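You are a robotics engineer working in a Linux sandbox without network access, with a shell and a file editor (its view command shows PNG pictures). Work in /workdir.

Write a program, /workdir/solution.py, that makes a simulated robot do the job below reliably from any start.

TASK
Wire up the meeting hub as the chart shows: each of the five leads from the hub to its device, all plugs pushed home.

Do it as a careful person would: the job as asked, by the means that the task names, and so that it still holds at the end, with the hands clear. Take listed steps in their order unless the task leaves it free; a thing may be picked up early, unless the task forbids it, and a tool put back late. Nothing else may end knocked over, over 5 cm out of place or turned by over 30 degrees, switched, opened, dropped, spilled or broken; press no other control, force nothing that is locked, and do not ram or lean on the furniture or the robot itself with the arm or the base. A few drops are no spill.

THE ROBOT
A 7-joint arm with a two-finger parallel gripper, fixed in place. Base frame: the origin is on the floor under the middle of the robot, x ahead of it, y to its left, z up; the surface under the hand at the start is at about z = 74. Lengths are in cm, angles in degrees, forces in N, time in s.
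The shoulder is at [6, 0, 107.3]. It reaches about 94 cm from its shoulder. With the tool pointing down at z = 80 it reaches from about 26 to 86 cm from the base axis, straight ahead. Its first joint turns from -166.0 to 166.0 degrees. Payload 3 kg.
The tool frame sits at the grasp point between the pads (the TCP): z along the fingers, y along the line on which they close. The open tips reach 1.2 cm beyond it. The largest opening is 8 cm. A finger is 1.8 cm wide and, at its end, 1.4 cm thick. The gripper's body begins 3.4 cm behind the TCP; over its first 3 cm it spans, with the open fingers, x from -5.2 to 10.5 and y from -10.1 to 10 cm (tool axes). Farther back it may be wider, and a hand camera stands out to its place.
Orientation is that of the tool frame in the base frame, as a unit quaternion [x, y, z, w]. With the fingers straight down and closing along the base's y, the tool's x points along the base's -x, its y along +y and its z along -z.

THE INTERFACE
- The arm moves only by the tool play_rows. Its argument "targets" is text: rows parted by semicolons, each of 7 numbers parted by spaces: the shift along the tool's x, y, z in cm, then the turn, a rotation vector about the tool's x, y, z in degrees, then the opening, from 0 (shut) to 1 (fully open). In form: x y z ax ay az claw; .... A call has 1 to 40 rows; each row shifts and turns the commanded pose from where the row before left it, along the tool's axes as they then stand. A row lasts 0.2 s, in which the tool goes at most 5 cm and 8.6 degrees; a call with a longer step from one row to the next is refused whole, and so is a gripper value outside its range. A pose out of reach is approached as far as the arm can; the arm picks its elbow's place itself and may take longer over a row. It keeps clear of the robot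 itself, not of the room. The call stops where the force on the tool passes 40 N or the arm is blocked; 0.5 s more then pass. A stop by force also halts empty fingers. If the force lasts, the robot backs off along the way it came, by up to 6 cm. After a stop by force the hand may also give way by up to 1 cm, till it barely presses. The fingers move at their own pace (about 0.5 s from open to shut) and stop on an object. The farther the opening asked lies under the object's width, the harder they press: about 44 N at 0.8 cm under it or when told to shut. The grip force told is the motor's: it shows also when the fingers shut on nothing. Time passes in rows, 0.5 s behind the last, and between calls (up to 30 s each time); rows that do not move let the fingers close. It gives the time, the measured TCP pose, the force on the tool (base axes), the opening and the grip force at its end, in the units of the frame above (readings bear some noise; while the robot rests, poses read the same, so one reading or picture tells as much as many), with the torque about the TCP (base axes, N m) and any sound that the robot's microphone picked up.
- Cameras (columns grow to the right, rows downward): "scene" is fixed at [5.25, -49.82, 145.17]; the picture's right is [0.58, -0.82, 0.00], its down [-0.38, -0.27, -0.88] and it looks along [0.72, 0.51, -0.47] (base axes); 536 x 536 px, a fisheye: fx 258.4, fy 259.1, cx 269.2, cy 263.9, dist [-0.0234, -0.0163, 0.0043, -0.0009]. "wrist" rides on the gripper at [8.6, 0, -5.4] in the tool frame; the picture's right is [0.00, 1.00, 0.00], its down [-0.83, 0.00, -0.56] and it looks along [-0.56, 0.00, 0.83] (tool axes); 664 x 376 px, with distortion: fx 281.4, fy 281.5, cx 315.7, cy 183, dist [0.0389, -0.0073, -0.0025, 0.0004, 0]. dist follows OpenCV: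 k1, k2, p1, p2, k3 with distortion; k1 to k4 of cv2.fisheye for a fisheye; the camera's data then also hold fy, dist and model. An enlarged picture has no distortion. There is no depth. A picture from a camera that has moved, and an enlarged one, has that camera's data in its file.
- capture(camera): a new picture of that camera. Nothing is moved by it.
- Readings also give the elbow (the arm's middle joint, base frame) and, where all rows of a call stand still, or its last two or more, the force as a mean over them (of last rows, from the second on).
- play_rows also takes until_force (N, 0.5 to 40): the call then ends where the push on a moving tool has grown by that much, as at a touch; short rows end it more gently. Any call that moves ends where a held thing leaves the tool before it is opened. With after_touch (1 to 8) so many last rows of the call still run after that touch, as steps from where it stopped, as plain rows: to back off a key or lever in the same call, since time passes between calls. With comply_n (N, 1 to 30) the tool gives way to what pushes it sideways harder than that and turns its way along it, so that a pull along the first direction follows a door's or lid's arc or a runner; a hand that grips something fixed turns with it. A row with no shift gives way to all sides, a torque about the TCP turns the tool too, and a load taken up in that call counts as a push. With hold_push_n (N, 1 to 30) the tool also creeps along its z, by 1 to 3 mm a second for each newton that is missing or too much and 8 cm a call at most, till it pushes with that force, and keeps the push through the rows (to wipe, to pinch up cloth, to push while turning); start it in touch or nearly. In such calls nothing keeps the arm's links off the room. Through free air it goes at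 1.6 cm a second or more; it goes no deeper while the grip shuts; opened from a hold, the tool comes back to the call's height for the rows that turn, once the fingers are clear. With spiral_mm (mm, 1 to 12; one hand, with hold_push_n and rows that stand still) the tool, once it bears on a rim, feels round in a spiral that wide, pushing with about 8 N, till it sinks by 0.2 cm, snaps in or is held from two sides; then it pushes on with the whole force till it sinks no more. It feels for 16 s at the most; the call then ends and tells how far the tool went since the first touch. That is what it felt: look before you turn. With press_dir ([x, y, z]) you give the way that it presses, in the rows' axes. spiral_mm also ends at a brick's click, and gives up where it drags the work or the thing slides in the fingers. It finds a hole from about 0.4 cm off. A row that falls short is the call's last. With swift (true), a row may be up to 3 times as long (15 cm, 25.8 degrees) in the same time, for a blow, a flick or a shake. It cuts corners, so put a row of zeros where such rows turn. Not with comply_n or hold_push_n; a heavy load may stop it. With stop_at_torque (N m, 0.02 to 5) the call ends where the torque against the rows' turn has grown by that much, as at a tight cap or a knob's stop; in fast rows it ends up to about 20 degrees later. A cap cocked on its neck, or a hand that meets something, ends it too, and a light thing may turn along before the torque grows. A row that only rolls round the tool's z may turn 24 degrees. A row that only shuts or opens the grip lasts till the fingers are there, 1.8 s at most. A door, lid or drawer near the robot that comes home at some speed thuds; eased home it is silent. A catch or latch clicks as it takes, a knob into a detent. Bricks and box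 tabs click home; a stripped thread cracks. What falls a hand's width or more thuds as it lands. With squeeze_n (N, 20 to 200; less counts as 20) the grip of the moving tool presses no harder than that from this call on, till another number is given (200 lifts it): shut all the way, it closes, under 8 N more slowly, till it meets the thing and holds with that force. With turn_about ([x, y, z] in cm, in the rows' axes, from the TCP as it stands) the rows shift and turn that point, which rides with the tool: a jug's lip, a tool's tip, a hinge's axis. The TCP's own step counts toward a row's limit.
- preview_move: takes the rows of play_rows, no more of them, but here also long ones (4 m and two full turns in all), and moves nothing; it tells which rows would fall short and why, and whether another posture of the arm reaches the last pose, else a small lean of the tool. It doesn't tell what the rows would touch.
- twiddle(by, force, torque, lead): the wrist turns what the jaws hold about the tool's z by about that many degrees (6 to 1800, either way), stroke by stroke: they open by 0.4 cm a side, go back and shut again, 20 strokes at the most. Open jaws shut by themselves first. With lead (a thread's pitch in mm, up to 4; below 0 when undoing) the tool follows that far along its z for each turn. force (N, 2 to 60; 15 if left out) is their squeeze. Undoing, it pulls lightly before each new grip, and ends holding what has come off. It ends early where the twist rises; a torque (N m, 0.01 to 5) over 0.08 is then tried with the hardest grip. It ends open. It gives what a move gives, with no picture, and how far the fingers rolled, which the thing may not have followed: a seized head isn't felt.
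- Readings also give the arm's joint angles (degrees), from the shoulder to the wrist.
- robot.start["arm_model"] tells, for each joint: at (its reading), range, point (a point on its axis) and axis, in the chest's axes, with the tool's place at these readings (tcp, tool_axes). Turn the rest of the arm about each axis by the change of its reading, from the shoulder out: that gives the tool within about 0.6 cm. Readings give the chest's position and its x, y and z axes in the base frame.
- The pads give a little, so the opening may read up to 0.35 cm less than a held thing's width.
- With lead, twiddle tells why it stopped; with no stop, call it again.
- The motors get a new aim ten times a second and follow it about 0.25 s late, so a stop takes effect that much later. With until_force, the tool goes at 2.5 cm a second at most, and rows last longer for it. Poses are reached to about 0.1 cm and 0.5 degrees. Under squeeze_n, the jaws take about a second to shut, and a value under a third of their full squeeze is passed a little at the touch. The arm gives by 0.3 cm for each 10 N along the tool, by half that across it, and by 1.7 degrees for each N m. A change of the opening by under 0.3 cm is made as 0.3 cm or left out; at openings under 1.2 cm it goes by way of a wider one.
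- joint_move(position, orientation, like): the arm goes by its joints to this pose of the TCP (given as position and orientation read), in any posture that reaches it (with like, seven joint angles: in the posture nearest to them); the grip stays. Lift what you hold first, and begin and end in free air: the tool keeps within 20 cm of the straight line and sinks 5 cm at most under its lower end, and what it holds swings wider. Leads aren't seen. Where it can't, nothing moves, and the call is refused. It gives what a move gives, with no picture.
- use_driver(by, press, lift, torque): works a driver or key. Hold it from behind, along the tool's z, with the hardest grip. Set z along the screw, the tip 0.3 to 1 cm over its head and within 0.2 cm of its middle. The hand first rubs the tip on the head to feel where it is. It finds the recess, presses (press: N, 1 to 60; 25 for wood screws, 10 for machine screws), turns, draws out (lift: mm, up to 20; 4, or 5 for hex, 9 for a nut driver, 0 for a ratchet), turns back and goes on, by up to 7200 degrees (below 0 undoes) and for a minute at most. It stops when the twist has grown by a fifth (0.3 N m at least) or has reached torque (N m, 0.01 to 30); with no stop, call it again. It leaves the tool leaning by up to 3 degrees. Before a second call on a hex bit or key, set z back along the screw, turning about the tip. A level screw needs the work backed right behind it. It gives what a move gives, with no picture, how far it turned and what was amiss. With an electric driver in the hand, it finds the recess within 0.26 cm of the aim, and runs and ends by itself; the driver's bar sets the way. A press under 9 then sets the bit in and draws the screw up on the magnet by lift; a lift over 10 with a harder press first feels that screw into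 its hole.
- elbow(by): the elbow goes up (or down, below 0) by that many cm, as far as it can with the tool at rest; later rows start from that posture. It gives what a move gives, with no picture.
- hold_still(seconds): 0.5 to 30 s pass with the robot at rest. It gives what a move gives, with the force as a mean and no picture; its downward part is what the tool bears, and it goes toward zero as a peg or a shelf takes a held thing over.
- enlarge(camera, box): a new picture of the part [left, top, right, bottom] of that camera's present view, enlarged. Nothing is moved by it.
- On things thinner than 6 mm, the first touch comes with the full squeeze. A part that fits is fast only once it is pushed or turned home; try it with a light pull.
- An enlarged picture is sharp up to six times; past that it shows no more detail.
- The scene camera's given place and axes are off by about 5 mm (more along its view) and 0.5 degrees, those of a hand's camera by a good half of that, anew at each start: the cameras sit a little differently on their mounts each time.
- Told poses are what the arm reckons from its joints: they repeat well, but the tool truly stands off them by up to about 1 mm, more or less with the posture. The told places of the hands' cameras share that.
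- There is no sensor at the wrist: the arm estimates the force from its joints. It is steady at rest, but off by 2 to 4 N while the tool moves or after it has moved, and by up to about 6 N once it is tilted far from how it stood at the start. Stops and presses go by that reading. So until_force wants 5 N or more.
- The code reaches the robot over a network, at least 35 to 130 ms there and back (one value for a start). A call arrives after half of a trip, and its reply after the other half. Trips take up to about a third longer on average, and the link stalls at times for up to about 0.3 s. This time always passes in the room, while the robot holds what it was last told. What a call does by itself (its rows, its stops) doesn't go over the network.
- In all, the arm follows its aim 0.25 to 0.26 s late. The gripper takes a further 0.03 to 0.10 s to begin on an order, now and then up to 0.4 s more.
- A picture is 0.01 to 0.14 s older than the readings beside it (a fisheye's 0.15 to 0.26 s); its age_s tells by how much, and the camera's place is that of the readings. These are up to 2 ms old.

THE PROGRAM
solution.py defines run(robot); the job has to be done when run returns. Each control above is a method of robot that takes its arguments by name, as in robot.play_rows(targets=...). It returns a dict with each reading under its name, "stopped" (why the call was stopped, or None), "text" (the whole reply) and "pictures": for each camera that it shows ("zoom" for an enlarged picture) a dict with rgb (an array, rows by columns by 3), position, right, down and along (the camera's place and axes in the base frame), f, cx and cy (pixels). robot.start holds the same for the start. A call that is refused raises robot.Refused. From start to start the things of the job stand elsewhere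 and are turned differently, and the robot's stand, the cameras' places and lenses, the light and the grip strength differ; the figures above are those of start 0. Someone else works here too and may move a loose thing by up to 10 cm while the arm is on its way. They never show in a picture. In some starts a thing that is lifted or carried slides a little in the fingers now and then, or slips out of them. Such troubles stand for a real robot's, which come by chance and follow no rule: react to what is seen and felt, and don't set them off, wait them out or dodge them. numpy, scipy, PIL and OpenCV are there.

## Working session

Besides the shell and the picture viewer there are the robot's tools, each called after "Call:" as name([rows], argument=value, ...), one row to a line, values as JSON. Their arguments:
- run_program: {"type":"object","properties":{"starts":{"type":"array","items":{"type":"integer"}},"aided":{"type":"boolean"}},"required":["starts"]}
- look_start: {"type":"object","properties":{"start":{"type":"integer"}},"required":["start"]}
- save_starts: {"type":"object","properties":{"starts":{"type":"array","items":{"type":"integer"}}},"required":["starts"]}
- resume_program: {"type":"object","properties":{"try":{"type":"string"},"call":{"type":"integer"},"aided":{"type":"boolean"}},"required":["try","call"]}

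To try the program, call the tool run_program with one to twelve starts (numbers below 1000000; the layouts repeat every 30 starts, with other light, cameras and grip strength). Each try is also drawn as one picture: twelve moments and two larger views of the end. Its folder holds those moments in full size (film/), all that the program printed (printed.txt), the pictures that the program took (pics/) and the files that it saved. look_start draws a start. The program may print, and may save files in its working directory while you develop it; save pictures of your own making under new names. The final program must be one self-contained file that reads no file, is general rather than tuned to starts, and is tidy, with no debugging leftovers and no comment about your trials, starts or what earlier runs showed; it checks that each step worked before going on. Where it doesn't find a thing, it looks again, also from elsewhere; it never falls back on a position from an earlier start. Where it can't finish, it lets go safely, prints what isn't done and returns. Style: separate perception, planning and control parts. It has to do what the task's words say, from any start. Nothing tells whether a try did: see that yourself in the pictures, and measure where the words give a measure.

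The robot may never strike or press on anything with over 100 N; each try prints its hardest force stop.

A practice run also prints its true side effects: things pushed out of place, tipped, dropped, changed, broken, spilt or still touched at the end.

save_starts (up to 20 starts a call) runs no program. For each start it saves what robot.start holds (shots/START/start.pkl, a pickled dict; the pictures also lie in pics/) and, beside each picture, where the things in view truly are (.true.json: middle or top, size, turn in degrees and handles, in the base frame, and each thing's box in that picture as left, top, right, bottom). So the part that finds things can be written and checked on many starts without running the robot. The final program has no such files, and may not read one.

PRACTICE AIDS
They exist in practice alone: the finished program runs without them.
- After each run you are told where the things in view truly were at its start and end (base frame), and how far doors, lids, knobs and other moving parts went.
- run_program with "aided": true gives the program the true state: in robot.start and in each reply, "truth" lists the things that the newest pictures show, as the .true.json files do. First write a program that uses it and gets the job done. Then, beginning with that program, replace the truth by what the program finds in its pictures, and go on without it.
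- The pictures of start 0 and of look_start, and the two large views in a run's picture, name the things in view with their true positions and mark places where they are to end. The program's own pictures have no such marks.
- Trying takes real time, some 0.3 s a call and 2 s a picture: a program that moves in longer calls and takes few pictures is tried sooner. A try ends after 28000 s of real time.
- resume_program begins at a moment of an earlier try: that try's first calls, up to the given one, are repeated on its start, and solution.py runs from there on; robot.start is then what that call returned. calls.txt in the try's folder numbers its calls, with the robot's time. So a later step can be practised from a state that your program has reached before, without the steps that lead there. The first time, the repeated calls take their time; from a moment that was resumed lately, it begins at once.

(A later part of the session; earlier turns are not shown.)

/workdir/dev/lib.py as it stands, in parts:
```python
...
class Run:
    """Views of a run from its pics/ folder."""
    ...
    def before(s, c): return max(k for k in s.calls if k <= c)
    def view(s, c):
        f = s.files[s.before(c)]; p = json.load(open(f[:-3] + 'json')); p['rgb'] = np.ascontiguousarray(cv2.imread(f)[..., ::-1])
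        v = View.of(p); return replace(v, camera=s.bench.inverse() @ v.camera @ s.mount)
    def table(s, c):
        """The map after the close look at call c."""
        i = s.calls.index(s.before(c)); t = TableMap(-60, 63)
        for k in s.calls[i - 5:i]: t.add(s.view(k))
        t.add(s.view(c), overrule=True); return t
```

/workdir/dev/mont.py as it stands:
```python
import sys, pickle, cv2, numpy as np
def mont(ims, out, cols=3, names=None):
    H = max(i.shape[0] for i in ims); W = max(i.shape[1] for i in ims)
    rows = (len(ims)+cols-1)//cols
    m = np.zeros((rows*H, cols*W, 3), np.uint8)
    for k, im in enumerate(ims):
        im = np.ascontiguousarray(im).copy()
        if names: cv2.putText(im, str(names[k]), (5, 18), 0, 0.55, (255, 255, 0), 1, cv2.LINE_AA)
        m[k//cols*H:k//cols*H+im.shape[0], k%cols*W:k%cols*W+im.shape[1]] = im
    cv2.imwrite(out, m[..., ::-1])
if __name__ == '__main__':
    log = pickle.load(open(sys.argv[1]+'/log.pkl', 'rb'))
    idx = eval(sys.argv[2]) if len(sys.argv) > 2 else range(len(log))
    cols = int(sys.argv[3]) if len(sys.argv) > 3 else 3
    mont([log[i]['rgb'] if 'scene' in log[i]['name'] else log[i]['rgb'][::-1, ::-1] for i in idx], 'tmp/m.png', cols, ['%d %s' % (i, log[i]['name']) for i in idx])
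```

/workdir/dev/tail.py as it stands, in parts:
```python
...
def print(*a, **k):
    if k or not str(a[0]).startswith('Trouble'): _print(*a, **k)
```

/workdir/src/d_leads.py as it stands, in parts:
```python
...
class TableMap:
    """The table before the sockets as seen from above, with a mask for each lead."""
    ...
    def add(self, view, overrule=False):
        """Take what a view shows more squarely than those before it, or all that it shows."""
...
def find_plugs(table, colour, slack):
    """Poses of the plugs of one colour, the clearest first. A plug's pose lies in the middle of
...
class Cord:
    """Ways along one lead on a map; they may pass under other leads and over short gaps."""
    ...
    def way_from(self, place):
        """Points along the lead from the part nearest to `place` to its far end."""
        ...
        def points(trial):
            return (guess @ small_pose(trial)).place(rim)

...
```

View /workdir/tmp/m.png

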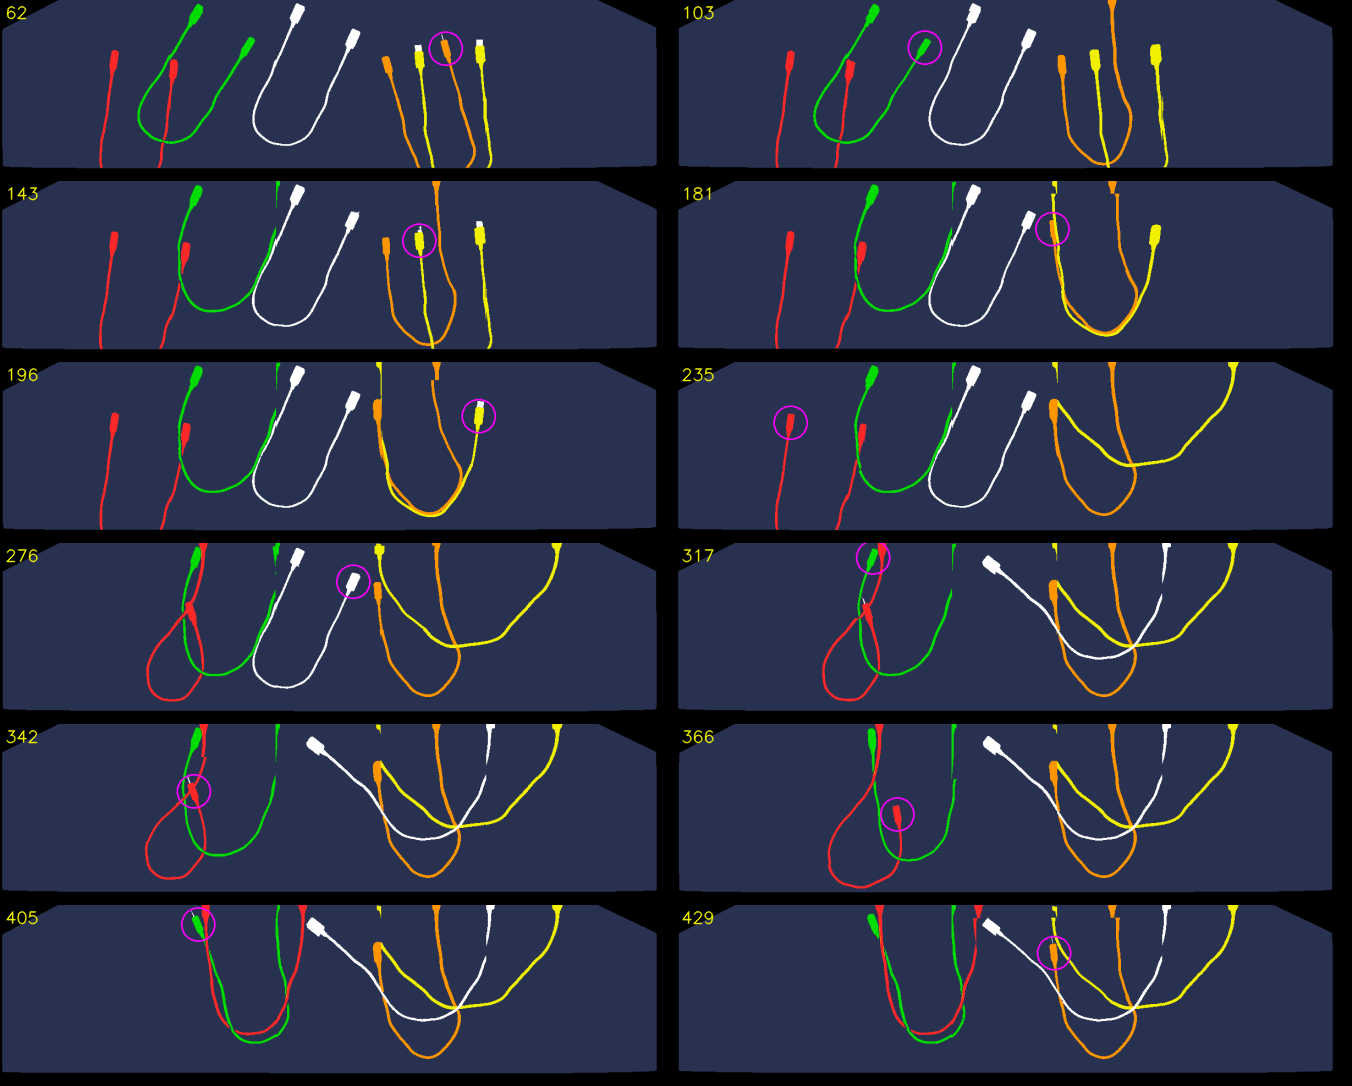

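View /workdir/runs/017_start210/film.png

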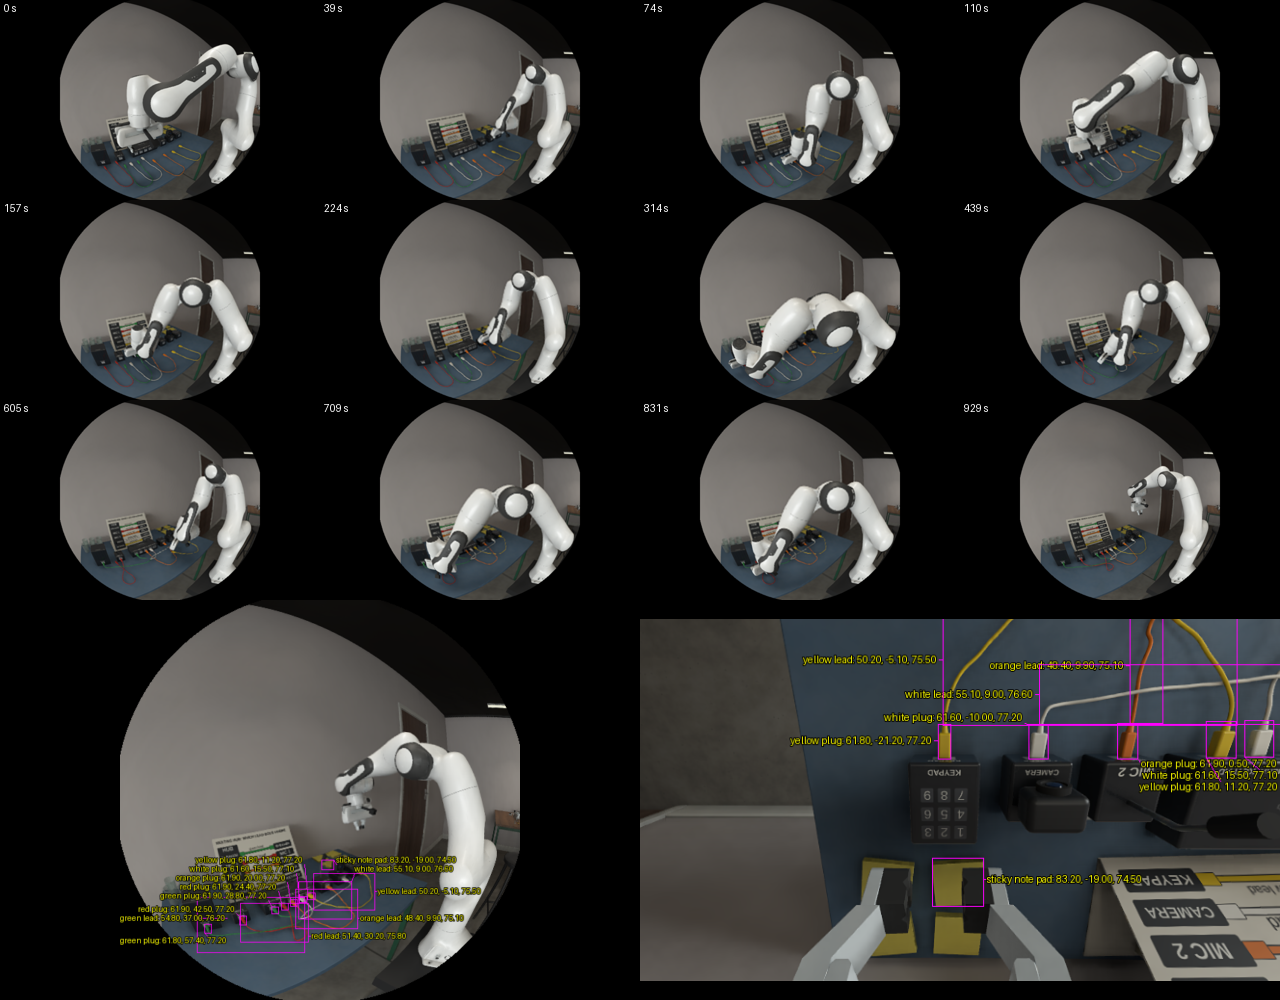

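```bash
cd /workdir/dev && cat > d1.py <<'EOF'
from lib import *
r=Run(181)
t=r.table(62)
for c in ('green','white'):
    p=find_plugs(t,c,0.7); w=Cord(t,c).way_from(p[0].at); print(c, np.linalg.norm(np.diff(w,axis=0),axis=1).sum())
def prof(r,c,col,y0):
    i=r.calls.index(r.before(c)); vs=sorted([r.view(k) for k in r.calls[i-5:i]],key=lambda v:abs(v.camera.at[1]-y0))[:2]
    ts=[]
    for v in vs:
        t=TableMap(-60,63); t.add(v); ts.append(t)
    out=[]
    for x in np.arange(-1,-16,-1.):
        ys=[]
        for t in ts:
            row=t.leads[col][int((x+33)/0.1)]&(abs(t.points[0,:,1]-y0)<4.5); ys.append(t.points[0,row,1].mean() if row.any() else np.nan)
        H=vs[0].camera.at[2]; b=vs[0].camera.at[1]-vs[1].camera.at[1]; d=ys[1]-ys[0]; z=0.5+(H-0.5)*d/(b+d)
        xt=x+(vs[0].camera.at[0]-x)*(z-0.5)/(H-0.5)
        out.append('%.0f(%.1f):%.1f'%(x,xt,z))
    print(col,vs[0].camera.at.round(1),' '.join(out))
prof(r,366,'green',11.9); prof(r,103,'orange',-16.4); prof(r,366,'white',-26.9)
print(r.view(366).camera.at)
EOF
timeout 200 python d1.py; awk '$1>=366 && $1<=383' ../runs/017_start238/replies.txt | cut -c1-420; cat k4.py k5.py k6.py
```

```text
green 54.59580059354785
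white 54.79025684519223
green [-25.5   3.3  29.1] -1(nan):nan -2(nan):nan -3(nan):nan -4(nan):nan -5(nan):nan -6(-7.4):2.5 -7(-8.2):2.4 -8(-9.0):2.1 -9(-9.8):1.9 -10(-10.7):1.7 -11(-11.5):1.5 -12(-12.3):1.2 -13(-13.3):1.2 -14(-14.2):1.0 -15(-15.1):0.8
orange [-25.6 -15.9  29.1] -1(nan):nan -2(nan):nan -3(nan):nan -4(nan):nan -5(nan):nan -6(-7.3):2.4 -7(-8.2):2.3 -8(-9.0):2.1 -9(-9.9):2.1 -10(-10.7):1.8 -11(-11.6):1.6 -12(-12.5):1.5 -13(-13.3):1.3 -14(-14.3):1.2 -15(-15.2):1.0
white [-25.5 -35.   29.2] -1(nan):nan -2(nan):nan -3(nan):nan -4(nan):nan -5(nan):nan -6(-7.5):2.7 -7(-8.3):2.4 -8(-9.1):2.3 -9(-9.9):2.1 -10(-10.8):2.0 -11(-11.7):1.9 -12(-12.6):1.9 -13(-13.5):1.6 -14(-14.4):1.4 -15(-15.2):1.1
[-21.68645411  22.66171415  33.79239039]
366 play_rows {} 4 | t: 508.8 | position: [62.22, 22.18, 76.86] | wrist_force: [-0.6, -1.0, -0.6] | gripper_width: 1.5 | grip_force: 0.0 | joint angles: [20.9, 37.9, 0.6, 113.1, -1.0, 29.2, 22.9] | joints allow a turn about the tool's z of: [130.0, -270.0] | stops so far: 1, the hardest at 54 N
367 play_rows {'until_force': 7} 4 | t: 510.1 | position: [62.24, 22.17, 75.59] | wrist_force: [-0.9, -0.6, 0.9] | gripper_width: 1.5 | grip_force: 0.1 | joint angles: [20.9, 39.6, 0.6, 112.6, -1.0, 28.1, 22.9] | joints allow a turn about the tool's z of: [130.0, -270.0] | stops so far: 1, the hardest at 54 N
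368 play_rows {'until_force': 6} 10 | t: 512.1 | position: [62.23, 22.17, 75.24] | wrist_force: [0.0, -0.7, 1.1] | gripper_width: 1.47 | grip_force: 0.1 | joint angles: [20.9, 40.0, 0.6, 112.4, -1.0, 27.8, 22.9] | joints allow a turn about the tool's z of: [130.0, -270.0] | stops so far: 1, the hardest at 54 N | stopped in row 7: the force on the tool changed by as much as was asked; the commanded pose now lies on th
369 play_rows {'squeeze_n': 20} 3 | t: 514.2 | position: [62.23, 22.17, 75.24] | wrist_force: [0.4, -0.5, 0.5] | mean force: [0.35, -0.45, 0.56] | gripper_width: 0.32 | grip_force: 18.7 | joint angles: [20.9, 40.0, 0.6, 112.4, -1.0, 27.8, 22.9] | joints allow a turn about the tool's z of: [130.0, -270.0] | stops so far: 1, the hardest at 54 N
370 play_rows {'until_force': 8} 30 | t: 520.7 | position: [49.63, 21.83, 76.58] | wrist_force: [3.8, 1.0, -0.5] | gripper_width: 0.32 | grip_force: 18.7 | joint angles: [25.7, 26.5, 0.7, 137.5, -1.6, 15.9, 27.9] | joints allow a turn about the tool's z of: [140.0, -280.0] | stops so far: 1, the hardest at 54 N
371 play_rows {'until_force': 7} 2 | t: 521.7 | position: [49.64, 21.84, 75.59] | wrist_force: [3.7, 0.0, -0.4] | gripper_width: 0.32 | grip_force: 19.0 | joint angles: [25.7, 28.1, 0.7, 137.0, -1.6, 14.9, 27.8] | joints allow a turn about the tool's z of: [140.0, -280.0] | stops so far: 1, the hardest at 54 N
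372 play_rows {} 3 | t: 523.9 | position: [49.77, 21.88, 75.66] | wrist_force: [1.0, -0.5, -0.9] | mean force: [1.14, -0.45, -0.79] | gripper_width: 1.44 | grip_force: 0.0 | joint angles: [25.7, 28.1, 0.7, 136.7, -1.6, 15.3, 27.8] | joints allow a turn about the tool's z of: [140.0, -280.0] | stops so far: 1, the hardest at 54 N
373 play_rows {} 7 | t: 525.8 | position: [49.81, 21.82, 81.98] | wrist_force: [11.2, 2.3, -4.8] | gripper_width: 1.5 | grip_force: 0.2 | joint angles: [25.5, 17.9, 0.9, 139.2, -1.3, 22.9, 28.0] | joints allow a turn about the tool's z of: [130.0, -280.0] | stops so far: 1, the hardest at 54 N
374 play_rows {} 3 | t: 533.1 | position: [50.13, 21.85, 81.96] | wrist_force: [0.9, -0.9, -1.5] | mean force: [1.31, -0.95, -1.65] | gripper_width: 6.02 | grip_force: 0.0 | joint angles: [25.8, 18.3, 0.5, 138.6, -1.7, 23.1, 28.8] | joints allow a turn about the tool's z of: [130.0, -280.0] | stops so far: 1, the hardest at 54 N
375 joint_move {} 1 | t: 534.6 | position: [53.72, 30.93, 86.57] | wrist_force: [14.3, -13.9, -14.7] | gripper_width: 5.98 | grip_force: 0.0 | joint angles: [32.7, 23.4, 0.0, 117.9, 1.3, 45.4, 37.7] | stops so far: 2, the hardest at 67 N | stopped: the force on the tool passed its limit at 67 N (the readings are from after the stop); the commanded pose is now the measured one
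376 joint_move {} 1 | t: 535.5 | position: [54.01, 31.24, 86.7] | wrist_force: [11.8, -12.3, -11.2] | gripper_width: 5.77 | grip_force: 0.1 | joint angles: [33.9, 24.1, -0.7, 116.5, -0.1, 46.8, 41.2] | stops so far: 3, the hardest at 67 N | stopped: the force on the tool passed its limit at 49 N (the readings are from after the stop); the commanded pose is now the measured one
377 joint_move {} 1 | t: 536.5 | position: [53.82, 31.17, 86.52] | wrist_force: [10.7, -10.8, -10.0] | gripper_width: 5.81 | grip_force: 0.0 | joint angles: [34.6, 24.0, -1.2, 117.0, -1.4, 46.5, 42.5] | stops so far: 4, the hardest at 67 N | stopped: the force on the tool passed its limit at 47 N (the readings are from after the stop); the commanded pose is now the measured one
378 joint_move {} 1 | t: 537.5 | position: [53.04, 30.9, 86.24] | wrist_force: [15.1, -14.0, -12.9] | gripper_width: 5.81 | grip_force: 0.0 | joint angles: [36.4, 22.6, -2.2, 120.2, -5.8, 42.8, 44.6] | stops so far: 5, the hardest at 67 N | stopped: the force on the tool passed its limit at 60 N (the readings are from after the stop); the commanded pose is now the measured one
379 joint_move {} 1 | t: 538.6 | position: [52.53, 30.33, 85.62] | wrist_force: [13.4, -10.7, -9.8] | gripper_width: 5.88 | grip_force: 0.1 | joint angles: [43.8, 21.3, -8.9, 125.2, -12.4, 35.5, 48.0] | stops so far: 6, the hardest at 67 N | stopped: the force on the tool passed its limit at 48 N (the readings are from after the stop); the commanded pose is now the measured one
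380 play_rows {} 3 | t: 541.2 | position: [52.9, 30.13, 85.32] | wrist_force: [3.5, -2.3, -3.1] | mean force: [2.88, -2.93, -3.28] | gripper_width: 6.75 | grip_force: 0.1 | joint angles: [44.1, 22.3, -9.4, 123.9, -12.6, 37.0, 49.6] | out of reach, approached as far as the arm can: row 1 (row 1: the arm can't take that pose from this posture; short by 0.0 cm and 4.0 degrees) | joints allow a turn about the tool's z of
381 play_rows {} 6 | t: 542.3 | position: [52.82, 29.68, 89.71] | wrist_force: [0.8, 0.3, -0.7] | gripper_width: 6.79 | grip_force: 0.0 | joint angles: [44.8, 17.4, -9.8, 123.0, -14.2, 44.6, 52.6] | joints allow a turn about the tool's z of: [70.0, -270.0] | stops so far: 7, the hardest at 67 N | stopped in row 3: the force on the tool passed its limit at 58 N (the readings are from after the stop); the commanded pos
382 play_rows {} 3 | t: 543.6 | position: [52.68, 29.46, 89.34] | wrist_force: [-0.2, -1.4, -1.5] | mean force: [-0.29, -1.41, -1.42] | gripper_width: 7.98 | grip_force: 0.1 | joint angles: [44.4, 17.6, -9.6, 123.4, -13.9, 44.1, 51.8] | joints allow a turn about the tool's z of: [70.0, -270.0] | stops so far: 7, the hardest at 67 N
383 joint_move {} 1 | t: 545.2 | position: [49.89, 43.67, 95.8] | wrist_force: [0.6, -1.0, -0.6] | gripper_width: 7.98 | grip_force: 0.0 | joint angles: [41.2, 23.8, 1.7, 101.5, 8.2, 64.0, 38.5] | stops so far: 7, the hardest at 67 N
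from lib import *
np.set_printoptions(suppress=True, linewidth=200)
s = pickle.load(open('/workdir/shots/0/start.pkl', 'rb'))
class R: start = s
arm = Arm(R); cam = arm.camera_on_tool
L = Linkage(s); L.chest = Pose(np.array([73, 20, 74.])).inverse() @ L.chest
a = viewpoint(cam, np.array([0, -38.1, 3.2]), 21, 18); b = Pose(np.array([-12, 3, 33.]), hand_axes(0, 28))
print(a.at, L.posture(a), L.posture(b), [p.at for p in way_past_row(a, b)])
side = 20
for tw in (0,60):
    def misses(trial):
        off = b.inverse() @ L.pose(trial)
        return np.r_[off.at, Rotation.from_matrix(off.axes).as_rotvec(degrees=True) / 2, (trial - [0,0,0,0,tw,0,0])* np.array([0,0,1,0,1,0,0]) / 200]
    f = least_squares(misses, [side, 20, 0, 120, tw, 30, side-tw], bounds=L.limits, x_scale=30, max_nfev=60); print(f.x.round(), f.fun.round(2), f.nfev)
g = Pose(np.array([-15, 45, finger_height(28)]), hand_axes(0, 28)); print(L.posture(upright(g)), upright(g).at)
from lib import *
import json
np.set_printoptions(suppress=True, linewidth=200)
for n in range(30):
    s = pickle.load(open('/workdir/shots/%d/start.pkl' % n, 'rb'))
    things = sum([(lambda j: j if isinstance(j, list) else j['things'])(json.load(open(f))) for f in glob.glob('/workdir/shots/%d/**/*.true.json' % n, recursive=True)], [])
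    ch = [t for t in things if 'chart' in t['name']]
    print(n, ch and (ch[0]['centre'], ch[0]['yaw']), end=' ; ')
from lib import *
np.set_printoptions(suppress=True, linewidth=200)
s = pickle.load(open('/workdir/shots/20/start.pkl', 'rb')); r = Run('200')
L = Linkage(s); L.chest = r.bench.inverse() @ L.chest
g = Pose(np.array([-18.5, 31.2, finger_height(28)]) - 1.35 * direction(-13), hand_axes(-13, 28))
print(L.posture(at_height(g, 7), [g, *way_out(g, 7)]).round(), L.posture(at_height(g, 7)).round())
```

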